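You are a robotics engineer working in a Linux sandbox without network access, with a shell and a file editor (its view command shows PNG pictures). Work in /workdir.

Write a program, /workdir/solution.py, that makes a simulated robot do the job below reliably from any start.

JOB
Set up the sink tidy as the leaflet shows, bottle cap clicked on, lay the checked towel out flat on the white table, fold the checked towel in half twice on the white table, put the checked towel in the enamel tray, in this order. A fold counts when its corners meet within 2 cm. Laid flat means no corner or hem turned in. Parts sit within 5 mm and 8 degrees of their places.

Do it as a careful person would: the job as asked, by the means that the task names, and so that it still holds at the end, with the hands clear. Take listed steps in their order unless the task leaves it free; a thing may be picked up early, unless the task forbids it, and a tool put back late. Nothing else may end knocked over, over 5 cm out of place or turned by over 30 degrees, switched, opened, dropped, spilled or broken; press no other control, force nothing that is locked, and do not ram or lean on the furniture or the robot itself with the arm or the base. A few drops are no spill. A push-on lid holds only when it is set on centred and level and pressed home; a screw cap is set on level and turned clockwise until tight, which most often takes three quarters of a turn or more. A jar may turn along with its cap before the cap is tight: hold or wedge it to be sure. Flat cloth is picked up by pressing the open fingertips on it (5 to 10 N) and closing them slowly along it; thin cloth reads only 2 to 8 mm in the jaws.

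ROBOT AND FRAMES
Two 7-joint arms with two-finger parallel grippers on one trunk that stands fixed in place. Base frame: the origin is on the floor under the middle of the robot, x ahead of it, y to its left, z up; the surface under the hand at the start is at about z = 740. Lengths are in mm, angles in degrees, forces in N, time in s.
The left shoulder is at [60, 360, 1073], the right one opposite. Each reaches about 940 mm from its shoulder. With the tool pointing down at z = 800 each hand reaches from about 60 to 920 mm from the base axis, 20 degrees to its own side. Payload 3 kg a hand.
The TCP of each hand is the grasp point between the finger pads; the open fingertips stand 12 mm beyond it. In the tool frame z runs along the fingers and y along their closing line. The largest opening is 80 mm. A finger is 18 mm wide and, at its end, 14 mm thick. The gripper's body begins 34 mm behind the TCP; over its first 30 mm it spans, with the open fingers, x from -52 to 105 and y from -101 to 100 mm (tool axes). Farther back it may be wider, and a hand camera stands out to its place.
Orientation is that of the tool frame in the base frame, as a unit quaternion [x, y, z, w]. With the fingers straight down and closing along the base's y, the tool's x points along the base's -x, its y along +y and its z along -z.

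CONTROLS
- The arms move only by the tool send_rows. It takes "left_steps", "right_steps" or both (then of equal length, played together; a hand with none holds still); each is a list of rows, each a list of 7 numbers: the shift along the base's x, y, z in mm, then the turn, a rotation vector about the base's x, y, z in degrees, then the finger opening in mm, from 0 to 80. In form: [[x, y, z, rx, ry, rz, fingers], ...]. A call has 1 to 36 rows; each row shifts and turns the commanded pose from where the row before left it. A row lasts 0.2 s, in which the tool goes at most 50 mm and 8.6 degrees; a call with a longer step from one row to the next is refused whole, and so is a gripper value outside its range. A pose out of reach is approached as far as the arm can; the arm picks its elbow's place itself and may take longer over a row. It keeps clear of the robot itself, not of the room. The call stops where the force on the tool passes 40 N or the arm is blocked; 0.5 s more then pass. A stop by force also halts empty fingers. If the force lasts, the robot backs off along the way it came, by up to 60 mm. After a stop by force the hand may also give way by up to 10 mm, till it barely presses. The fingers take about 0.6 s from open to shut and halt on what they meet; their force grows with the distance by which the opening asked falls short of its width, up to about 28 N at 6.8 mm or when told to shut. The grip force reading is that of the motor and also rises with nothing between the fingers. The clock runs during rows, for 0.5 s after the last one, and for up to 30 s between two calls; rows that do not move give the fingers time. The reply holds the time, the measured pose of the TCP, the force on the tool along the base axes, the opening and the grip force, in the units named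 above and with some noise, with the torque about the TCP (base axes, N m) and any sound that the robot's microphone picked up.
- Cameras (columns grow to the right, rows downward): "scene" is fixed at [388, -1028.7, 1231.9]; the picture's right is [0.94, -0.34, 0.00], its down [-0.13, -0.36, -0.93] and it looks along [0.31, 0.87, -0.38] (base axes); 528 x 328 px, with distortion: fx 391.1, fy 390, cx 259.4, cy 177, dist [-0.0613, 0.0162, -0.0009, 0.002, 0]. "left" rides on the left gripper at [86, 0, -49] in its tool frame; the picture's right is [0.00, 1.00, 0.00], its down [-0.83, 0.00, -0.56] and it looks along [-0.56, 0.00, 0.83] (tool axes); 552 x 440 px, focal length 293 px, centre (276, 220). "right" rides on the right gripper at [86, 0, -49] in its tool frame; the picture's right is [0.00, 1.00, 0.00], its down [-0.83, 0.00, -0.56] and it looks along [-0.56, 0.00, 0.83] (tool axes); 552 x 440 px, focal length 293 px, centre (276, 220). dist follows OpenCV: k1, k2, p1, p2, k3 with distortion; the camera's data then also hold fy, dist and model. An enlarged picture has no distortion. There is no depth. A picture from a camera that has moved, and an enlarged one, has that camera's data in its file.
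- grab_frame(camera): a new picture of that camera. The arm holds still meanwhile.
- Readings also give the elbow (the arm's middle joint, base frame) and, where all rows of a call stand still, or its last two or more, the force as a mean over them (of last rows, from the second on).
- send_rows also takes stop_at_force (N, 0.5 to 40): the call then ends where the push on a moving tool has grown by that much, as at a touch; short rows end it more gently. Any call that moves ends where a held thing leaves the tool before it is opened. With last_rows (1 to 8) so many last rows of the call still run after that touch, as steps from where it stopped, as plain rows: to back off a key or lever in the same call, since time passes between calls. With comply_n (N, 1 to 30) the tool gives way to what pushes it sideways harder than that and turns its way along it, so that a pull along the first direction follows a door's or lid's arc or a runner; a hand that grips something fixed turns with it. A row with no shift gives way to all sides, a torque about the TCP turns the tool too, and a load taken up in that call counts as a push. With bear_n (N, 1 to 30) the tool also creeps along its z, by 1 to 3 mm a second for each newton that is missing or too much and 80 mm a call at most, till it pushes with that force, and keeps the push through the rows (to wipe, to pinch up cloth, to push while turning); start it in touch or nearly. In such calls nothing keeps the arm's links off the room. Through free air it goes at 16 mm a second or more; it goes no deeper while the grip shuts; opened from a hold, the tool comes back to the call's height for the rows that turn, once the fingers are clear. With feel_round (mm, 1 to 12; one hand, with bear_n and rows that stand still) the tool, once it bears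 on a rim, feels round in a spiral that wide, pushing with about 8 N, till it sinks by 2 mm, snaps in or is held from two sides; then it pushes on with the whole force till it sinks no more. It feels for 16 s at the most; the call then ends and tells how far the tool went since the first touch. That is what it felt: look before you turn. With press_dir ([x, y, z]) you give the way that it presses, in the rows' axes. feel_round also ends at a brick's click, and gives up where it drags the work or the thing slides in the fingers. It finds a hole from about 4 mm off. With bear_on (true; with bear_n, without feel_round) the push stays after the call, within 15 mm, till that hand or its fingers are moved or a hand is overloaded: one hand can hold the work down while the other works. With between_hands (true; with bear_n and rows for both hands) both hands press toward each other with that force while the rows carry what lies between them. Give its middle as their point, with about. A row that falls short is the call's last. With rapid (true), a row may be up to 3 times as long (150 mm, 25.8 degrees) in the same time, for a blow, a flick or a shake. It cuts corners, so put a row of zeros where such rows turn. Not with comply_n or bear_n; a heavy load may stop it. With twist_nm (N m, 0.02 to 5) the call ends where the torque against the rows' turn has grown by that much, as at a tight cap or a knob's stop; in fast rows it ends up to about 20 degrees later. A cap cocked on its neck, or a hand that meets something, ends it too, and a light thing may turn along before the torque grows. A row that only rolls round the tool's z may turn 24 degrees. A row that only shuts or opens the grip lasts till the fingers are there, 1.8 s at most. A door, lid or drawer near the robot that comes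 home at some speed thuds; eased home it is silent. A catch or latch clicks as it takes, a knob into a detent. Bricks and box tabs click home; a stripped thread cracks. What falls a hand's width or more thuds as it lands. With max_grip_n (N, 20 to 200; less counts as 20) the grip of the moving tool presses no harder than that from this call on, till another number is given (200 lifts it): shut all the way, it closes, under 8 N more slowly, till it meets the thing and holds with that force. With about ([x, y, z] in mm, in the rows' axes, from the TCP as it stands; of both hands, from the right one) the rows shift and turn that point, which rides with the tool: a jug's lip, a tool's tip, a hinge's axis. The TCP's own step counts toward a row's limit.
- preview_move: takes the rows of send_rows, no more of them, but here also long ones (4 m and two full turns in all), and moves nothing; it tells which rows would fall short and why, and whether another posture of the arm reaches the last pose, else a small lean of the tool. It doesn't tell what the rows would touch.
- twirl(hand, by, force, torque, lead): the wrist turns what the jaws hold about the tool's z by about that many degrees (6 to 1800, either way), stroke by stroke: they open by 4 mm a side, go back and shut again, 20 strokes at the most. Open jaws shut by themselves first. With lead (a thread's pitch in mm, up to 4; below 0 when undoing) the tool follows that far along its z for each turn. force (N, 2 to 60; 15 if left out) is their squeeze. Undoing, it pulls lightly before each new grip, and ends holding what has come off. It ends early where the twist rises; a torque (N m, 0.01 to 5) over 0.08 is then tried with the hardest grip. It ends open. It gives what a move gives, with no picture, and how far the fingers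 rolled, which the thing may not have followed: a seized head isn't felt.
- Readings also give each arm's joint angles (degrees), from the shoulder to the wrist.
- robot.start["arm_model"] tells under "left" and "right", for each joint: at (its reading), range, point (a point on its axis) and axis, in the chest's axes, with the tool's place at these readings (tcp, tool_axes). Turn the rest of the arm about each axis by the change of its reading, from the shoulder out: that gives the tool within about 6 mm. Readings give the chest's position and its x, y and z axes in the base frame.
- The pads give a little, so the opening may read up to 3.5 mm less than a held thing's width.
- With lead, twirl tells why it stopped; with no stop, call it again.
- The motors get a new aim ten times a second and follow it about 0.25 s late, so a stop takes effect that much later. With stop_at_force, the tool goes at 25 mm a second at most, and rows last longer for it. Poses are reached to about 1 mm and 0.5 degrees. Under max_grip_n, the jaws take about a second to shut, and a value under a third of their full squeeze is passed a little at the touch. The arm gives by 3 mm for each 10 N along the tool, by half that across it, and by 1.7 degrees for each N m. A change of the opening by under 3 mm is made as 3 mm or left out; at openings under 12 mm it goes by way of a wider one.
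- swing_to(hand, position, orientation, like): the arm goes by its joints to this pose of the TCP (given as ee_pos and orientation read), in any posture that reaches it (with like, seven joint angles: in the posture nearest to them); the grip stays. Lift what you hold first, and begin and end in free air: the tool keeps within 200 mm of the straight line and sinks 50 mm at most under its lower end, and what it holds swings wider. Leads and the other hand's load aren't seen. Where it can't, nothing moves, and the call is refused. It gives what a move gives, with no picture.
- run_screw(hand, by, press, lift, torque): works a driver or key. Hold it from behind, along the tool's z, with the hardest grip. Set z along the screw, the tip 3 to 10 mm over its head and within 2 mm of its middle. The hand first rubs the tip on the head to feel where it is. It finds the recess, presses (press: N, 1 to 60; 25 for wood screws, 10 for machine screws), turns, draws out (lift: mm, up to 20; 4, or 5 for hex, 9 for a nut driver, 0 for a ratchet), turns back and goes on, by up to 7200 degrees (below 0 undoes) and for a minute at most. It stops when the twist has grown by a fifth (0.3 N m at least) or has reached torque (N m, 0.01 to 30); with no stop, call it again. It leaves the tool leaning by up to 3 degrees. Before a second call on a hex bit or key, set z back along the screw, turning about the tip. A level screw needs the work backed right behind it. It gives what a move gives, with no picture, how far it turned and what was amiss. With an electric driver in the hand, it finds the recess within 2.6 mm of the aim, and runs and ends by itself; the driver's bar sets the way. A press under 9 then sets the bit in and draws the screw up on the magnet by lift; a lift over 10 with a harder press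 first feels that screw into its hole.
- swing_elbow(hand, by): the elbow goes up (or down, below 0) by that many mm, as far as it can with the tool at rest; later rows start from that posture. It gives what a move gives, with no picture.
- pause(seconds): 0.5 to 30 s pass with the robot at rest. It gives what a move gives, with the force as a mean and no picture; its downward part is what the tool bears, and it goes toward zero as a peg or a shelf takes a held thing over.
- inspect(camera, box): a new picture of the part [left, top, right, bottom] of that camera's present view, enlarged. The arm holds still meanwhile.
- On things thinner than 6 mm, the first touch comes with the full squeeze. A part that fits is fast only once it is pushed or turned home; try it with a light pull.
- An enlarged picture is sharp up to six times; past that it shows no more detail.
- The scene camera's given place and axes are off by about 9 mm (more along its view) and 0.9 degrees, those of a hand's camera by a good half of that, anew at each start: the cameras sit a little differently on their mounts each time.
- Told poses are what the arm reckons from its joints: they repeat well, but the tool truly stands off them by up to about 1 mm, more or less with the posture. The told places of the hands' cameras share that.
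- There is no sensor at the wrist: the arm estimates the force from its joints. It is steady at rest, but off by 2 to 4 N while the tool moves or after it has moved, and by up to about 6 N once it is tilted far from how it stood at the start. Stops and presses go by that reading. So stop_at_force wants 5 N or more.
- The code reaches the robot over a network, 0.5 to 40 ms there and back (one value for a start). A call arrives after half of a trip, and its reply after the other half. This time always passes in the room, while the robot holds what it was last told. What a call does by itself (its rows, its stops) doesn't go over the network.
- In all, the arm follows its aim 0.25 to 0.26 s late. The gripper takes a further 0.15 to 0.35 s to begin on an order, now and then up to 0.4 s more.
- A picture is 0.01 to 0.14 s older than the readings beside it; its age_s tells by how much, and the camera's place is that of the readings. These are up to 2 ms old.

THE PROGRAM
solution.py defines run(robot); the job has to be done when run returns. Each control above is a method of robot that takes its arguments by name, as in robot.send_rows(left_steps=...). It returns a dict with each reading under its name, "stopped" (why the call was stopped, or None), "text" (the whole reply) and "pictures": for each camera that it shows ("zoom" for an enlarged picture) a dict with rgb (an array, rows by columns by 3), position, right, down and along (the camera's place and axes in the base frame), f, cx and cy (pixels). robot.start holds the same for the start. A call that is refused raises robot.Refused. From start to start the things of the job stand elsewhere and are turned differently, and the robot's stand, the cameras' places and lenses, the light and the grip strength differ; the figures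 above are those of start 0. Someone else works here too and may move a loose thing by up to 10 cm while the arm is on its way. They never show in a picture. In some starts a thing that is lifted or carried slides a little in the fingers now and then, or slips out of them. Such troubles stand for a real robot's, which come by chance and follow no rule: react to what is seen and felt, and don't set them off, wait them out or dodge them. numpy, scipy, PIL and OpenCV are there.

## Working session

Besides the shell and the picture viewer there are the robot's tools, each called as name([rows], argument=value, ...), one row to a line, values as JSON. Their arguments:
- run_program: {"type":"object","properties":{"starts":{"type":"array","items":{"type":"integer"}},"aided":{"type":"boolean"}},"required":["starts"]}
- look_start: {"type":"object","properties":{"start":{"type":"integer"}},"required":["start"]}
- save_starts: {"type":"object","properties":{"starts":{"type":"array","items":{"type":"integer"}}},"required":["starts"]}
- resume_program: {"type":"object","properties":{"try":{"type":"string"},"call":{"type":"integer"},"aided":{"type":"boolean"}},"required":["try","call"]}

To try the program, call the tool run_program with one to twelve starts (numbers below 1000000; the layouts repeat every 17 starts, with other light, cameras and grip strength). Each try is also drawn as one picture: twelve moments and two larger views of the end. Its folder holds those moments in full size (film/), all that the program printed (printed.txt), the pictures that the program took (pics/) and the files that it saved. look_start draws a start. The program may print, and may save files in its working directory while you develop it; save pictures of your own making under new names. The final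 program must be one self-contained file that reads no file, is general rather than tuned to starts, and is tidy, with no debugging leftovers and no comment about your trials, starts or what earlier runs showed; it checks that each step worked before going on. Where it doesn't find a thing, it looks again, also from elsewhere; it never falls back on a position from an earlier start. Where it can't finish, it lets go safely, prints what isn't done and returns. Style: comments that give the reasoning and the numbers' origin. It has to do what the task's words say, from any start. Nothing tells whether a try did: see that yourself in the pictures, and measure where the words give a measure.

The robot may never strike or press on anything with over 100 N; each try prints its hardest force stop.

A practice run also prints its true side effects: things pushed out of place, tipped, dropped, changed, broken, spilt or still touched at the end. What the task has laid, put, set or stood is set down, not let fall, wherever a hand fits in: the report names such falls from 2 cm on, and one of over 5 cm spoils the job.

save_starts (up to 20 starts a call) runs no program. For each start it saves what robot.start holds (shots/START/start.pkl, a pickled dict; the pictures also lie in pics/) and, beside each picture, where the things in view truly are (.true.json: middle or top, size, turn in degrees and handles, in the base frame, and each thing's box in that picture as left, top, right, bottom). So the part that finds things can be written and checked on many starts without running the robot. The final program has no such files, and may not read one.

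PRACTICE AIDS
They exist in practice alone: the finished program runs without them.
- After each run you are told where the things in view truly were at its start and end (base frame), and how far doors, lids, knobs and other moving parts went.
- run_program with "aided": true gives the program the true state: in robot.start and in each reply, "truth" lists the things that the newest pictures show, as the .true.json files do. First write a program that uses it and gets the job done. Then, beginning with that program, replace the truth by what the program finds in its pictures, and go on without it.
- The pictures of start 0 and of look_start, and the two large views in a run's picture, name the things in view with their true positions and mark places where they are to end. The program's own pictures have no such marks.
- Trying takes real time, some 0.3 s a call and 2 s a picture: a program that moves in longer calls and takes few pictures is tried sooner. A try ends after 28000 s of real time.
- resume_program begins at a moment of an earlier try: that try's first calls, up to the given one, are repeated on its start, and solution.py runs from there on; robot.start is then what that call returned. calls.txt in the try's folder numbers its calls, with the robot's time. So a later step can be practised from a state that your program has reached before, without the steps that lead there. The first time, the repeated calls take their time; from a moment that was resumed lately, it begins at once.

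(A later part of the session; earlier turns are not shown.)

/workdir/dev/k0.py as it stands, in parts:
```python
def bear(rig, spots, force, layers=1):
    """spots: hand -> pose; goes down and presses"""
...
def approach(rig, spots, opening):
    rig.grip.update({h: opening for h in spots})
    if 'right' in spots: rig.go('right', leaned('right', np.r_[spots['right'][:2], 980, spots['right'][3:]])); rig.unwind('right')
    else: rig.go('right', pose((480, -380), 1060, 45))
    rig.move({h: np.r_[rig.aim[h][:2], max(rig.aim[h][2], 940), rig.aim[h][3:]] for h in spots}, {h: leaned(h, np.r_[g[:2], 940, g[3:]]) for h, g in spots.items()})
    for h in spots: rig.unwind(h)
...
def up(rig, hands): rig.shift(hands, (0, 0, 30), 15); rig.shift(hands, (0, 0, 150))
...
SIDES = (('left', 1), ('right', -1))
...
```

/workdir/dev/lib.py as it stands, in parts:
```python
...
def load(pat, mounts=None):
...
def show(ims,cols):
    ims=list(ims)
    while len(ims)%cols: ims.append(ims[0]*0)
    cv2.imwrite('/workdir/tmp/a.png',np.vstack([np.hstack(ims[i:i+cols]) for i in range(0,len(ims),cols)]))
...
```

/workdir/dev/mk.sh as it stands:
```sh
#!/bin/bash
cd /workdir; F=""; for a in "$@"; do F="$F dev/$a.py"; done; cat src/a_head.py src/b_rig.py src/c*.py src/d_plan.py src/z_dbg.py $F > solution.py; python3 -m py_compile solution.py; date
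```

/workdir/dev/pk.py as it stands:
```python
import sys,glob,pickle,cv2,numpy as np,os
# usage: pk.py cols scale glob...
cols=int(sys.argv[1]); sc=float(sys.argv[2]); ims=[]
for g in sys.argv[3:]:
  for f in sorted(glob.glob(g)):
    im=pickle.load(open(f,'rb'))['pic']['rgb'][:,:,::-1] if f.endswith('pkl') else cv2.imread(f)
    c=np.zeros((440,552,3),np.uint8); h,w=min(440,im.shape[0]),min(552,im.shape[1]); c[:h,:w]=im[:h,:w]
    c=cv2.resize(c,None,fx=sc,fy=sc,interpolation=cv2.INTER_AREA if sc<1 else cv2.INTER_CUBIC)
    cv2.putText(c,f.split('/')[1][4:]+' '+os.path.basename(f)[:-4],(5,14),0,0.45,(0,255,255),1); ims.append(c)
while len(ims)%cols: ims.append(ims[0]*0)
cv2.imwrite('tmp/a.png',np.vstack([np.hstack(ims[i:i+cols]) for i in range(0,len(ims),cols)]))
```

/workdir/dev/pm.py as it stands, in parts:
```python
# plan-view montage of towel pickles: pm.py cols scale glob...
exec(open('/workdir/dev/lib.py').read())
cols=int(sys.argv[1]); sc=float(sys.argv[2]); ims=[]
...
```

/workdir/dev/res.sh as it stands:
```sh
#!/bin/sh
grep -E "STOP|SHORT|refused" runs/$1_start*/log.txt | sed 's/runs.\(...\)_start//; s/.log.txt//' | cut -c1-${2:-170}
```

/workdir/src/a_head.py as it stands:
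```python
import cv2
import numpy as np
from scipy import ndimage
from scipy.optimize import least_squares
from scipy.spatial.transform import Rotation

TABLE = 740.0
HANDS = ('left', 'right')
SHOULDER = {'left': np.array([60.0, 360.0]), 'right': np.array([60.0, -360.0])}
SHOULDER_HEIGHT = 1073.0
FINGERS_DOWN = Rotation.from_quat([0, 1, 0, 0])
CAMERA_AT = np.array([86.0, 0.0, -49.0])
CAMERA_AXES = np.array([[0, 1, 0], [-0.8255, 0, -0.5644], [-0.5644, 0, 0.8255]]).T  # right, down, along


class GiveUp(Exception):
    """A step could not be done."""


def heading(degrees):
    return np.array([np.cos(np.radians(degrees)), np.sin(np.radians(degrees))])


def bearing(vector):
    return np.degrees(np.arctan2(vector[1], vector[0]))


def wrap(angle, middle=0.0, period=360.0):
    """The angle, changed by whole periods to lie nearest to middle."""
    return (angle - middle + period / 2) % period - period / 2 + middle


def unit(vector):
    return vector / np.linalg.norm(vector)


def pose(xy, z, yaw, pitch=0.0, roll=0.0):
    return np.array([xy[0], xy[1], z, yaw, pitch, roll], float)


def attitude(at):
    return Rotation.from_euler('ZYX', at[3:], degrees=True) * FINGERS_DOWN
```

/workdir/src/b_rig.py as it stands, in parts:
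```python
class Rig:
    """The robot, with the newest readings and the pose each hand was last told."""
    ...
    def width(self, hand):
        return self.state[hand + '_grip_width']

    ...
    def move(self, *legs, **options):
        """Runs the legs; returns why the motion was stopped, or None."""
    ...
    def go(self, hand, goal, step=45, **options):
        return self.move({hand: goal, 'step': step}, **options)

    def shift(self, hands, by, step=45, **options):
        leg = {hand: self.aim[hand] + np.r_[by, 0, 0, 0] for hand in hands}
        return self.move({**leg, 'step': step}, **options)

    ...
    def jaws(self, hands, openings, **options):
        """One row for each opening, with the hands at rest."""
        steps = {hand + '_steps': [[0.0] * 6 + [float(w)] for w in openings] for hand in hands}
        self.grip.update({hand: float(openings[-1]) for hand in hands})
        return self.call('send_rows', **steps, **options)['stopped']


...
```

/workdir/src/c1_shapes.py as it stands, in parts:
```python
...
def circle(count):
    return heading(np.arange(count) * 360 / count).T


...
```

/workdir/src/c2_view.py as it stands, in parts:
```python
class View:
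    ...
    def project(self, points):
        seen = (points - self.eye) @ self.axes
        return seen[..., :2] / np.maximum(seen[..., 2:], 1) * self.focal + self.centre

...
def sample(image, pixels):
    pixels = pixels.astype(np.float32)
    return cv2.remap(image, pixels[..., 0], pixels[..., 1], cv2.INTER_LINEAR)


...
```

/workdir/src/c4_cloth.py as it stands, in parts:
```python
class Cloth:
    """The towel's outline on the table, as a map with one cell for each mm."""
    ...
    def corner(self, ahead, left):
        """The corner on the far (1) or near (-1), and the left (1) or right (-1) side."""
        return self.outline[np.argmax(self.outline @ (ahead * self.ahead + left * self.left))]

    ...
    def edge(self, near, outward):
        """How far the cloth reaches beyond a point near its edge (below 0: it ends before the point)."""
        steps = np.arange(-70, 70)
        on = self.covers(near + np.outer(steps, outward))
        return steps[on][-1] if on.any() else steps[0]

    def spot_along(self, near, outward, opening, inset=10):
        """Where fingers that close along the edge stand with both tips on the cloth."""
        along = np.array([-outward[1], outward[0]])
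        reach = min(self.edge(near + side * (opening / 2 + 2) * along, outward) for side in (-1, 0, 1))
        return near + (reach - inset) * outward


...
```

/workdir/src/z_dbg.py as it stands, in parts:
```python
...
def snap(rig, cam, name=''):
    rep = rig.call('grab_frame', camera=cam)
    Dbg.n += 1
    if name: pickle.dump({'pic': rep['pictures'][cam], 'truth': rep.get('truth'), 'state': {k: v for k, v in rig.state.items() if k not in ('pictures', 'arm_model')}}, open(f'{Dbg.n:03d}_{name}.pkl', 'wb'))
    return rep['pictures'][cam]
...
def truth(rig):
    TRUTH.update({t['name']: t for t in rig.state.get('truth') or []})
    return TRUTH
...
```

```bash
cd /workdir; for s in 1 4 7 12 15 0; do echo "== $s"; grep -A3 -E "edges" runs/032_start$s/log.txt | cut -c1-200; done; dev/res.sh 032 150; python3 dev/pk.py 6 0.55 runs/032_start{1,4,7,12,15,0}/*_pinch2.pkl runs/032_start{1,4,7,12,15,0}/*_hang2.pkl runs/032_start{1,4,7,12,15,0}/*_fold2.pkl
```

```text
== 1
   edges (np.int64(19), np.int64(-2))
   bear [[12.7, 12.6], [15.0, 13.9]] [np.float64(754.6), np.float64(754.9)] [[0.23, 0.1, -0.01], [-0.2, 0.19, 0.16]]
   held middle2 [4.8, 3.4]
  [274] towel hang2 [[399, 128, 786], [392, 132, 781], [372, 141, 761], [374, 132, 784]] 1039.0 0.06
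== 4
   edges (np.int64(17), np.int64(-2))
   bear [[14.4, 12.0], [14.2, 13.7]] [np.float64(750.2), np.float64(755.1)] [[0.11, -0.16, 0.23], [-0.01, 0.03, 0.07]]
   held middle2 [3.1, 9.4]
  [251] towel hang2 [[393, -10, 771], [404, 48, 752], [352, 69, 729], [368, -3, 775]] 1027.0 0.08
== 7
   edges (np.int64(18), np.int64(-1))
   bear [[13.7, 13.5], [13.7, 13.7]] [np.float64(753.2), np.float64(755.9)] [[-0.18, -0.16, 0.19], [-0.11, -0.09, 0.13]]
   held middle2 [3.2, 3.5]
  [244] towel hang2 [[329, -56, 785], [319, -40, 779], [311, -2, 758], [312, -15, 780]] 1033.0 0.06
== 12
   edges (np.int64(18), np.int64(0))
   bear [[13.7, 11.9], [13.4, 14.0]] [np.float64(755.7), np.float64(755.7)] [[0.3, 0.12, 0.04], [0.02, 0.17, 0.08]]
   held middle2 [4.0, 9.1]
  [250] towel hang2 [[339, 54, 768], [331, 73, 757], [326, 73, 765], [322, 76, 778]] 1027.0 0.06
== 15
   edges (np.int64(22), np.int64(-3))
   bear [[15.9, 12.6], [15.6, 14.6]] [np.float64(750.2), np.float64(755.0)] [[0.0, -0.47, 0.1], [-0.29, 0.17, 0.1]]
   held middle2 [3.2, 9.7]
  [522] towel hang2 [[334, 115, 787], [322, 134, 775], [305, 136, 781], [306, 135, 762]] 1025.0 0.06
== 0
   edges (np.int64(22), np.int64(-5))
   bear [[13.9, 12.3], [13.9, 14.3]] [np.float64(750.6), np.float64(754.0)] [[-0.1, -0.1, -0.05], [0.0, 0.17, 0.04]]
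   held middle2 [4.2, 2.7]
  [242] towel hang2 [[289, 112, 786], [286, 205, 741], [265, 207, 751], [276, 142, 785]] 1037.0 0.07
1:   SHORT [786.0, -10.0, 752.0, 0.0, 0.0, 0.0] ['right hand 13 (row 13: the arm is stretched; short by 9.0 mm and 0.0 degrees)']
1:   SHORT [560.0, 249.0, 1132.0, 180.0, 22.0, 0.0] ['right hand 6 (row 6: the arm is stretched; short by 16.0 mm and 7.0 degrees)']
12:   unwind refused left it found no way there; nothing moved
13:   SHORT [288.0, 5.0, 932.0, 90.0, 0.0, 0.0] ['right hand 4 (row 4: the arm would meet the other arm; short by 6.0 mm and 0.0 degrees)']
13:   SHORT [300.0, 249.0, 1132.0, 180.0, 22.0, 0.0] ['right hand 2 (row 2: the arm would meet the other arm; short by 7.0 mm and 2.0 degrees)']
6:   unwind refused left it found no way there; nothing moved
6:   STOP stopped in row 3 (left hand): the held thing left the tool; the commanded pose is now the  [[621.0, 231.0, 773.0, -94.0, 0.0, 0.0], [628.0, 
9:   SHORT [361.0, 223.0, 1132.0, 180.0, 22.0, 0.0] ['right hand 8 (row 8: the arm would meet the other arm; short by 10.0 mm and 3.0 degrees)']
```

View /workdir/tmp/a.png

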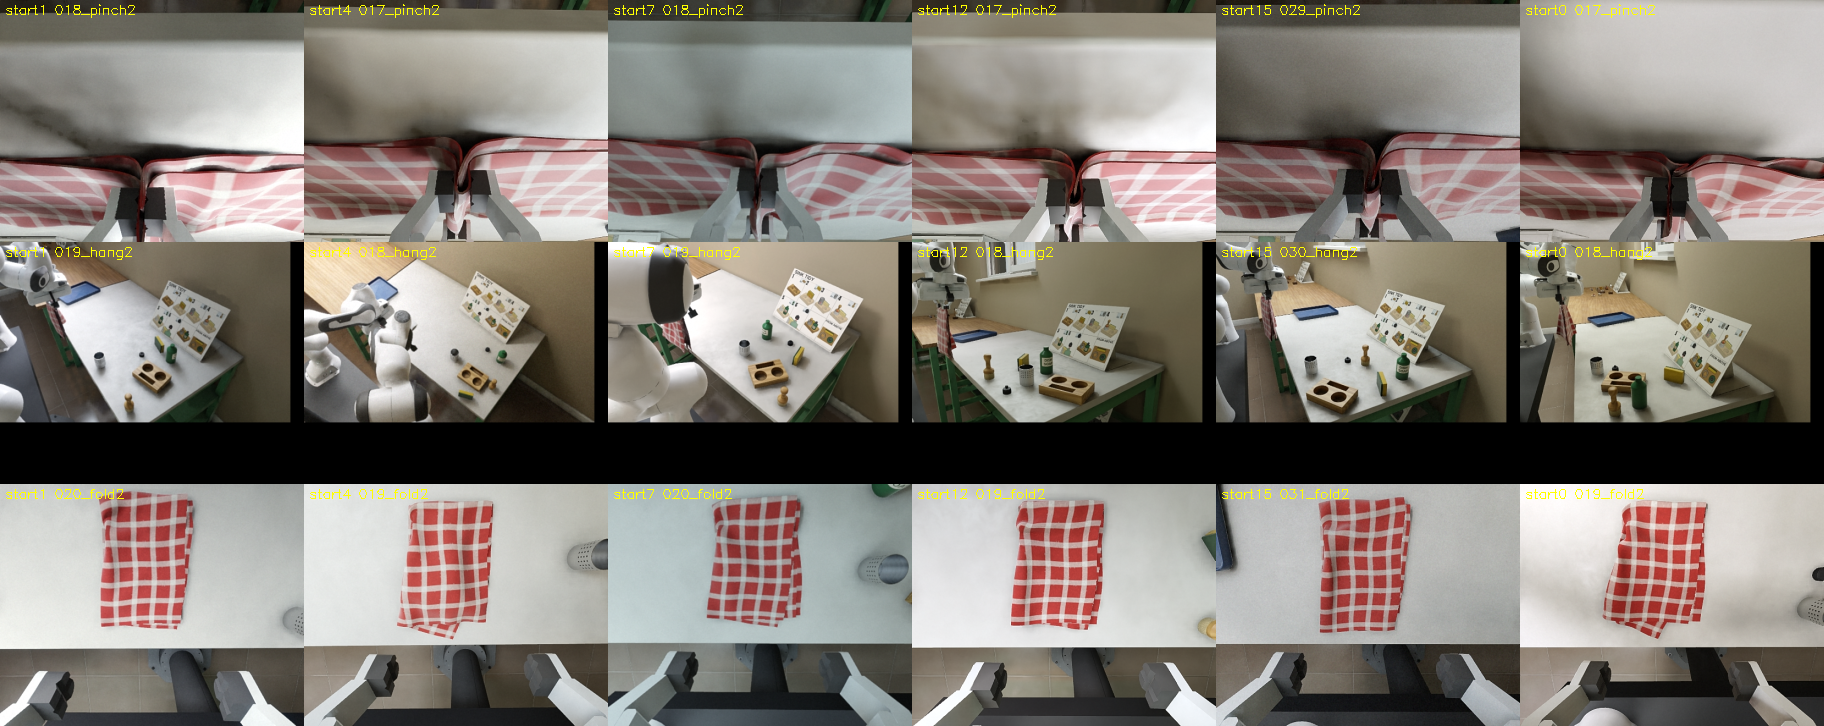

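```bash
cd /workdir; python3 - <<'E'
import pickle,glob,cv2,numpy as np
ims=[]
for s in (1,4,7,12,15,0):
    im=pickle.load(open(glob.glob(f'runs/032_start{s}/*_pinch2.pkl')[0],'rb'))['pic']['rgb'][240:440,176:376,::-1]
    im=(255*(im/255.)**0.6).astype(np.uint8)
    im=cv2.resize(im,None,fx=2.6,fy=2.6,interpolation=cv2.INTER_CUBIC); cv2.putText(im,str(s),(5,20),0,0.7,(0,255,255),2); ims.append(im)
cv2.imwrite('tmp/a.png',np.vstack([np.hstack(ims[:3]),np.hstack(ims[3:])]))
E
```

```text
(no output)
```

View /workdir/tmp/a.png

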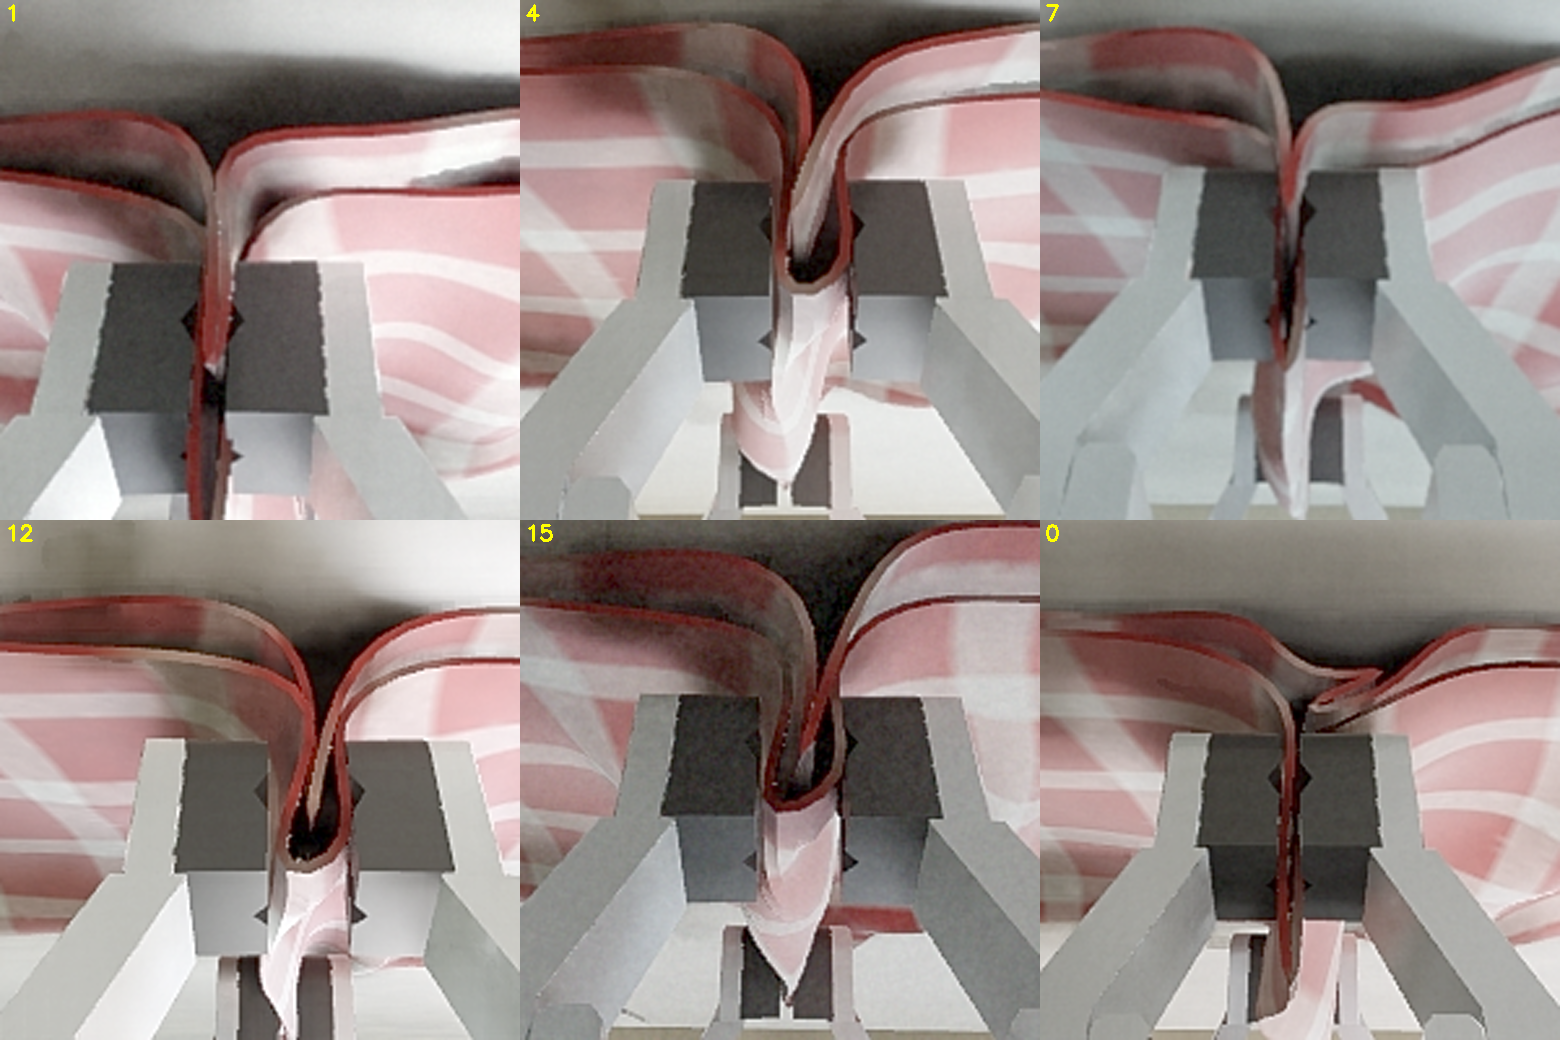

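```bash
cd /workdir; cat dev/r.py; cat > dev/q1.py <<'E'
def corners(rig):
    snap(rig, 'right'); return np.array(truth(rig)['checked towel']['own_corners'])
def run(robot):
    rig = Rig(robot); truth(rig); h = 'right'
    rig.grip.update(left=80, right=80); rig.go('left', pose((440, 620), 1020, -45))
    t = corners(rig); print(t.tolist())
    for k, (pitch, force, n, wide) in enumerate([(0, 14, 0, 80), (0, 28, 0, 80), (0, 6, 0, 80), (0, 14, 20, 80), (0, 14, 1, 80), (-15, 14, 0, 80), (-15, 28, 0, 80), (0, 28, 20, 80), (0, 14, -1, 80), (0, 14, 0, 80)]):
        t = corners(rig)[:, :2]; src, dst = t[:2].mean(0), t[2:].mean(0); v = unit(dst - src); u = np.array([v[1], -v[0]])
        p = (src + dst) / 2 + 60 * u; G = {h: pose(p, 800, bearing(u), pitch)}
        rig.grip[h] = wide
        if k == 0: approach(rig, G, wide)
        bear(rig, G, force if n >= 0 else 3, 2); t0 = corners(rig); f0 = rig.force(h)[2]
        if n == 0: rig.jaws([h], [0], max_grip_n=20)
        elif n > 0: rig.jaws([h], list(np.linspace(wide, 0, n + 1)[1:]) + [0, 0], max_grip_n=200)
        else: rig.jaws([h], [wide] * 8 + list(np.linspace(wide, 0, 11)[1:]) + [0, 0], max_grip_n=200, bear_n=force)
        w = rig.width(h); f1 = rig.force(h)[2]; snap(rig, h, 'pinch'); t1 = corners(rig); d = ((t1 - t0)[:, :2] @ v).round()
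        rig.jaws([h], [wide], max_grip_n=20); t2 = corners(rig); rig.shift([h], (0, 0, 100))
        print(pitch, force, n, 'F', f0, f1, 'w', w, 'top', d[0], d[3], 'bottom', d[1], d[2], 'back', ((t2 - t0)[:, :2] @ v).round()[[0, 3, 1, 2]])
        t = t2[:, :2]; G = {'left': pose(t[2:].mean(0) - 35 * v + 50 * u, 800, -90), 'right': pose(t[:2].mean(0) + 35 * v + 50 * u, 800, 90)}
        approach(rig, G, 60); bear(rig, G, 6, 2)
        rig.move({**{g: rig.aim[g] + np.r_[side * (5 + (515 - np.linalg.norm(t[3] - t[0])) / 2) * v, 0, 0, 0, 0] for g, side in SIDES}, 'step': 6}); up(rig, HANDS); t = corners(rig)
        print('    stretched', round(np.linalg.norm(t[3] - t[0])), round(np.linalg.norm(t[2] - t[1])))
        rig.go('left', pose((440, 620), 1020, -45)); rig.go(h, pose(p, 900, 0))
E
dev/mk.sh h0 k0 q1; grep -n -A1 -B1 "fold1" runs/032_start12/log.txt | cut -c1-150; awk '$2>205 && $2<235' runs/032_start12/calls.txt | tr '\n' ';'
```

```text
def run(robot):
    rig = Rig(robot); truth(rig); t = tw(rig)
    hang_fold(rig, t, way=-1, drag=130, start=260)
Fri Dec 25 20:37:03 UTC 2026
18-   held middle1 [2.4, 2.4]
19:  [213] towel fold1 [[425, -88, 743], [422, -82, 741], [421, 436, 741], [418, 428, 742]] 756.0 0.52
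20-   cloth 90931 70 True [187. 531.] 1 [[427.0, -89.0], [598.0, -73.0], [591.0, 444.0], [420.0, 431.0]]
107 205.6 s send_rows;108 207.5 s send_rows;109 211.0 s send_rows;110 212.8 s swing_to;111 212.8 s grab_frame;112 219.1 s send_rows;113 220.6 s swing_to;114 225.9 s send_rows;115 227.3 s swing_to;116 229.1 s send_rows;117 230.6 s send_rows;118 231.5 s send_rows;119 232.4 s send_rows;120 233.4 s send_rows;121 234.3 s send_rows;
```

```bash
cd /workdir; ls -l --time-style=full-iso runs/032_start*/film.png runs/032_start*/log.txt | awk '{print $7,$9}' | cut -c1-8,19-
```

```text
00:00:00 runs/032_start0/film.png
20:09:46 runs/032_start0/log.txt
00:00:00 runs/032_start1/film.png
20:20:38 runs/032_start1/log.txt
00:00:00 runs/032_start12/film.png
20:16:30 runs/032_start12/log.txt
00:00:00 runs/032_start13/film.png
19:58:07 runs/032_start13/log.txt
00:00:00 runs/032_start15/film.png
20:32:34 runs/032_start15/log.txt
00:00:00 runs/032_start4/film.png
20:09:50 runs/032_start4/log.txt
00:00:00 runs/032_start6/film.png
19:53:55 runs/032_start6/log.txt
00:00:00 runs/032_start7/film.png
20:17:55 runs/032_start7/log.txt
00:00:00 runs/032_start9/film.png
19:58:24 runs/032_start9/log.txt
```

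resume_program(try="032_start12", call=111, aided=true)

```text
start 12: the program ran to its end; ended at 651 s after 329 calls; force stops 1, the hardest at 40 N; side effects: none; picture: runs/033_start12/film.png
truly, at the start (base frame, mm): sink tidy middle [569.0, -488.0, 756.0], turned 111.0 degrees; dish sponge middle [574.0, -193.0, 769.0], turned 39.0 degrees; brush cup middle [502.0, -340.0, 773.0], turned 87.0 degrees; pot brush middle [410.0, -201.0, 790.0], turned -48.0 degrees; soap bottle middle [622.0, -300.0, 797.0], turned -16.0 degrees; bottle cap middle [409.0, -362.0, 753.0], turned 29.0 degrees; checked towel middle [635.0, 89.0, 753.0], its own corners [[447.0, 47.0, 741.0], [748.0, -78.0, 741.0], [820.0, 126.0, 743.0], [520.0, 257.0, 741.0]], 40% lying open; white table top [725.0, 20.0, 740.0], turned 90.0 degrees; towel tray top [602.0, 428.0, 744.0], turned -72.0 degrees; enamel tray middle [602.0, 428.0, 754.0], turned -72.0 degrees
truly, at the end (base frame, mm): sink tidy middle [569.0, -488.0, 756.0], turned 111.0 degrees; dish sponge middle [574.0, -193.0, 769.0], turned 39.0 degrees; brush cup middle [502.0, -340.0, 773.0], turned 87.0 degrees; pot brush middle [410.0, -201.0, 790.0], turned -48.0 degrees; soap bottle middle [622.0, -300.0, 797.0], turned -16.0 degrees; bottle cap middle [409.0, -362.0, 753.0], turned 29.0 degrees; checked towel middle [457.0, 216.0, 742.0], its own corners [[381.0, -55.0, 741.0], [378.0, -38.0, 741.0], [381.0, 479.0, 741.0], [360.0, 459.0, 741.0]], 52% lying open; white table top [725.0, 20.0, 740.0], turned 90.0 degrees; towel tray top [601.0, 633.0, 744.0], turned -72.0 degrees; enamel tray middle [601.0, 633.0, 754.0], turned -72.0 degrees
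[[425.0, -87.0, 743.0], [422.0, -81.0, 741.0], [421.0, 436.0, 741.0], [417.0, 429.0, 743.0]]
0 14 0 F 15.7 14.5 w 3.9 top 41.0 -39.0 bottom 41.0 -39.0 back [ 37. -17.  37. -16.]
    stretched 518 518
0 28 0 F 28.6 24.4 w 3.3 top 44.0 -36.0 bottom 35.0 -26.0 back [ 37. -36.  29. -25.]
    stretched 517 518
0 6 0 F 6.5 6.0 w 3.2 top 38.0 -38.0 bottom 32.0 -27.0 back [ 38. -32.  32. -21.]
    stretched 516 518
0 14 20 F 14.4 1.3 w 14.2 top 34.0 -32.0 bottom 30.0 -25.0 back [ 34. -32.  30. -25.]
    stretched 514 517
0 14 1 F 15.2 14.4 w 4.1 top 43.0 -35.0 bottom 43.0 -28.0 back [ 36. -35.  36. -28.]
    stretched 516 517
-15 14 0 F 14.1 13.1 w 3.0 top 46.0 -36.0 bottom 38.0 -28.0 back [ 40. -36.  32. -28.]
    stretched 514 516
-15 28 0 F 28.9 25.4 w 3.4 top 46.0 -36.0 bottom 45.0 -28.0 back [ 42. -36.  41. -28.]
    stretched 514 517
0 28 20 F 30.5 27.9 w 3.9 top 40.0 -35.0 bottom 39.0 -30.0 back [ 36. -35.  36. -30.]
    stretched 514 517
0 14 -1 F 5.1 1.3 w 16.1 top 36.0 -33.0 bottom 37.0 -29.0 back [ 36. -33.  37. -29.]
    stretched 515 516
0 14 0 F 17.5 14.5 w 3.3 top 41.0 -36.0 bottom 34.0 -29.0 back [ 37. -36.  30. -29.]
    stretched 514 517
```

```bash
cd /workdir; for d in runs/023_start* runs/024_start*; do echo "${d#runs/}: $(grep -v pass $d/printed.txt | tr '\n' '|' | cut -c1-520)"; done; python3 - <<'E'
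exec(open('/workdir/dev/lib.py').read())
for v in load('runs/032_start12/*_far.pkl')+load('runs/032_start4/*_far.pkl'):
    c=Cloth(v); t=np.array(v.truth['checked towel']['own_corners'])[:,:2]
    u=unit((t[1]+t[2])-(t[0]+t[3])); w=np.array([-u[1],u[0]]); m=t.mean(0)
    print('corners',((t-m)@np.c_[u,w]).round(1).tolist())
    print('near/far edges',[(int(y),int(-177-c.edge(m+y*w-177*u,-u)),int(177+c.edge(m+y*w+177*u,u))) for y in np.linspace(-230,230,11)])
    print('side edges',[(int(x),int(-255-c.edge(m+x*u-255*w,-w)),int(255+c.edge(m+x*u+255*w,w))) for x in np.linspace(-160,160,9)])
E
```

```text
023_start1: 
023_start12: hang [20. -2.  0.] [17. -1. -1.] FOLD1 push [17.  4.] [16. 16.] 0.52 z758 a92 n72|  adj 4 [17.  5.] [16. 16.] bottom [16 16 17 -2]  adj 4 [16.  6.] [15. 17.] bottom [16 16 17 -1]|hang [17. 17.  0. 34.] laid 45 FOLD2 open 50 [[-10, 18], [0, -9], [15, -25], [-4, 16]] 0.28 z774 a46 n43|regrip 40 2.0 50 LOADED 44 [[-14, 10], [12, -1], [9, -17], [-8, 8]] 0.28 z784 a49 n37|
023_start13: hang [49. 11. 17.] [13.  2.  4.] FOLD1 push [13. 13.] [11. 16.] 0.52 z758 a92 n69|  adj 2 [13. 14.] [11. 16.] bottom [11 15 13  1]  adj 2 [12. 14.] [11. 16.] bottom [0 0 0 0]|hang [21. 20.  0. 24.] laid 46 FOLD2 push 47 [[-10, 18], [-7, -7], [11, -24], [5, 13]] 0.29 z770 a48 n45|regrip 30 2.1 47 LOADED 45 [[-12, 11], [3, 4], [6, -20], [3, 5]] 0.28 z786 a44 n38|
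023_start15: hang [17. -7.  0.] [21. 14. -1.] FOLD1 push [18.  1.] [21.  8.] 0.52 z756 a91 n73|w 0.0   adj 0 [16.  3.] [21.  7.] bottom [-4 -3  2 -2]w 0.0   adj 0 [16.  2.] [21.  7.] bottom [ 0 -1  0 -1]|hang [17. 19.  0. 31.] laid 49 FOLD2 push 43 [[-9, 13], [0, -5], [16, -22], [-7, 13]] 0.28 z779 a45 n42|regrip 40 3.5 36 LOADED 39 [[-18, -3], [5, 10], [20, -11], [-7, 4]] 0.25 z776 a43 n39|
023_start4: hang [20. -1. -2.] [18.  7.  7.] FOLD1 push [19.  1.] [18. 14.] 0.53 z757 a92 n74|  adj 2 [18.  1.] [17. 13.] bottom [1 1 2 0]  adj 2 [18.  2.] [17. 14.] bottom [16 14 15 -5]|hang [35. 36.  0. 30.] laid 63 FOLD2 wipe 62 [[-21, 15], [0, 3], [27, -26], [-6, 7]] 0.29 z766 a48 n37|
023_start7: hang [ 31.  -8. -20.] [28. 14.  2.] FOLD1 push [ 29. -17.] [28.  9.] 0.53 z758 a93 n81|w 2.4   adj 0 [-14.  19.] [41. 14.] bottom [-1  0  2 -1]w 1.9   adj 0 [-34.  26.] [40. 15.] bottom [-1  0  1 -1]|hang [45.  3. 11.  0.] laid 83 FOLD2 open 82 [[-27, 37], [20, -31], [-1, -17], [8, 11]] 0.26 z782 a44 n44|
024_start0: hang [19.  2.  2.] [12.  2. -9.] FOLD1 ([17, 6], [17, 6]) 0.52 z757 a91 n72|  jog 5 3 ([17, 6], [17, 6]) bottom [0 0 1 0]  jog 5 3 ([18, 6], [17, 6]) bottom [0 0 1 0]|hang [[-12, 21], [1, -20], [12, -9], [-1, 9]] [19. 17.  0. 15.] laid [[-21, 18], [11, -13], [16, -13], [-6, 7]] FOLD2 45 (0, 0) 48 [[-18, 16], [6, -2], [16, -18], [-4, 4]] 0.22 z791 a37 n29|
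024_start12: hang [17. -8.  0.] [15. -2.  0.] FOLD1 ([19, 5], [18, 10]) 0.53 z759 a91 n74|  jog 8 3 ([21, 5], [19, 11]) bottom [0 0 2 0]  hem ([20, 6], [18, 10]) bottom [0 1 0 0]  jog 8 3 ([19, 6], [18, 10]) bottom [0 0 0 0]  hem ([19, 6], [18, 9]) bottom [0 0 0 0]|hang [[-16, 15], [-1, -12], [22, -12], [-5, 8]] [ 2. 35.  0. 17.] laid [[-15, 2], [1, 8], [22, -16], [-7, 5]] FOLD2 0 (13, 13) 47 [[-18, 4], [3, 6], [24, -17], [-10, 7]] 0.28 z769 a47 n36|
024_start13: hang [17.  2. -2.] [12. -3.  3.] FOLD1 ([16, 3], [13, 11]) 0.52 z756 a92 n73|  jog 5 3 ([17, 2], [13, 11]) bottom [0 0 2 0]  hem ([17, 2], [13, 11]) bottom [0 2 0 0]  jog 5 3 ([17, 2], [13, 11]) bottom [0 0 0 0]  hem ([17, 2], [13, 10]) bottom [0 0 0 0]|hang [[-6, 38], [2, -22], [7, -24], [-3, 9]] [27. 16.  0. 40.] laid [[-8, 7], [6, -5], [11, -22], [-8, 19]] FOLD2 60 (0, 0) 43 [[-8, 7], [4, -4], [11, -21], [-8, 18]] 0.28 z770 a48 n38|turned 43 [[-8, 7], [4, -4], [10, -22], [-7, 18]] regrip 30 5.7 42 LOADED 42 [[-9
024_start15: 
024_start4: hang [21.  6. -3.] [15.  5.  7.] FOLD1 ([18, 1], [16, 13]) 0.53 z757 a92 n73|  jog 8 3 ([19, 2], [16, 13]) bottom [0 0 1 1]  hem ([18, 4], [17, 13]) bottom [1 3 0 0]  jog 8 3 ([20, 3], [16, 13]) bottom [-1 -1  1  0]  hem ([20, 3], [17, 13]) bottom [0 0 0 0]|hang [[-7, 26], [-4, -16], [8, -14], [3, 5]] [20. 19.  0. 34.] laid [[-12, 11], [3, -7], [16, -26], [-7, 22]] FOLD2 45 (0, 0) 52 [[-12, 11], [3, -6], [16, -26], [-7, 21]] 0.29 z767 a47 n40|
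024_start6: hang [-30.   8.   2.] [-34.   7. -63.] FOLD1 ([-34, 6], [-35, -58]) 0.54 z759 a94 n76|  hem ([-34, 5], [-35, -58]) bottom [0 0 0 0]|hang [[9, 20], [20, -15], [-36, -21], [8, 15]] [28. 22. 69.  0.] laid [[8, -1], [21, -24], [-36, 37], [7, -13]] FOLD2 45 (0, 0) 77 [[8, 0], [22, -15], [-39, 29], [10, -15]] 0.29 z766 a47 n43|
024_start7: hang [22.  1. -1.] [21.  1. -2.] FOLD1 ([19, 5], [22, 12]) 0.53 z759 a92 n74|  jog 5 3 ([20, 6], [22, 12]) bottom [0 0 1 1]  hem ([20, 6], [21, 9]) bottom [0 1 0 0]  jog 5 3 ([20, 6], [21, 9]) bottom [0 0 1 0]|hang [[-20, 14], [4, -11], [28, -11], [-12, 7]] [18. 43.  0. 32.] laid [[-20, 5], [2, 12], [30, -28], [-13, 12]] FOLD2 0 (13, 13) 60 [[-20, 5], [3, 11], [30, -28], [-13, 12]] 0.28 z767 a47 n38|
024_start9: hang [18.  3.  0.] [13.  2. -1.] FOLD1 ([16, 6], [14, 9]) 0.52 z755 a91 n74|  jog 5 3 ([17, 6], [14, 9]) bottom [0 0 1 1]  hem ([17, 6], [13, 7]) bottom [0 1 0 0]  jog 5 3 ([17, 6], [13, 8]) bottom [0 0 0 0]|hang [[-9, 30], [-3, -16], [12, -15], [1, 2]] [ 0. 29. 12. 10.] laid [[-20, 8], [-6, 3], [16, -7], [10, -5]] FOLD2 0 (13, 13) 41 [[-22, 9], [-4, 3], [16, -7], [10, -5]] 0.26 z771 a43 n34|turned 41 [[-22, 8], [-4, 3], [17, -7], [9, -5]] regrip 30 2.2 38 LOADED 35 [[-15, -7], [4, 14], [17, 3], [-6, -10]] 0.27 z77
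corners [[-182.5, -255.6], [172.6, -258.1], [181.5, 258.1], [-171.5, 255.6]]
near/far edges [(-230, -186, 172), (-184, -188, 173), (-138, -185, 172), (-92, -178, 172), (-46, -177, 176), (0, -175, 180), (46, -172, 181), (92, -172, 181), (138, -175, 182), (184, -176, 180), (230, -170, 178)]
side edges [(-160, -266, 246), (-120, -265, 248), (-80, -261, 251), (-40, -257, 256), (0, -260, 255), (40, -262, 253), (80, -263, 251), (120, -266, 251), (160, -268, 250)]
corners [[-182.0, -256.1], [173.1, -257.1], [181.0, 257.1], [-172.1, 256.1]]
near/far edges [(-230, -175, 170), (-184, -179, 173), (-138, -177, 172), (-92, -172, 172), (-46, -169, 177), (0, -167, 182), (46, -164, 181), (92, -165, 180), (138, -168, 184), (184, -171, 183), (230, -166, 181)]
side edges [(-160, -258, 249), (-120, -257, 252), (-80, -252, 256), (-40, -248, 261), (0, -251, 261), (40, -253, 257), (80, -253, 256), (120, -255, 257), (160, -256, 256)]
```

```bash
cd /workdir; python3 - <<'E'
exec(open('/workdir/dev/lib.py').read())
ims=[]
for s in (13,6,15,7):
    v=load(f'runs/032_start{s}/*_pleated.pkl')[-1]; c=Cloth(v); t=np.array(v.truth['checked towel']['own_corners'])
    sc=2.6; m=c.middle+110*c.ahead
    A,B=np.meshgrid(90-np.arange(0,170,1/sc),150-np.arange(0,300,1/sc),indexing='ij')
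    P=m+A[...,None]*c.ahead+B[...,None]*c.left
    im=sample(v.rgb,v.project(np.dstack([P,A*0+743])))[:,:,::-1].astype(np.uint8).copy()
    px=lambda p:(int((150-(p[:2]-m)@c.left)*sc),int((90-(p[:2]-m)@c.ahead)*sc))
    for p in t: cv2.circle(im,px(p),3,(255,0,0),-1)
    for side in (1,-1):
        q=c.spot_along(c.corner(1,side)-26*c.ahead,side*c.left,40)
        for e in (1,-1): cv2.polylines(im,[np.array([px(q+e*a*c.ahead+b*c.left) for a,b in ((20,-9),(34,-9),(34,9),(20,9))])],True,(0,255,0),1)
    ims.append(im)
show(ims,2)
E
```

```text
(no output)
```

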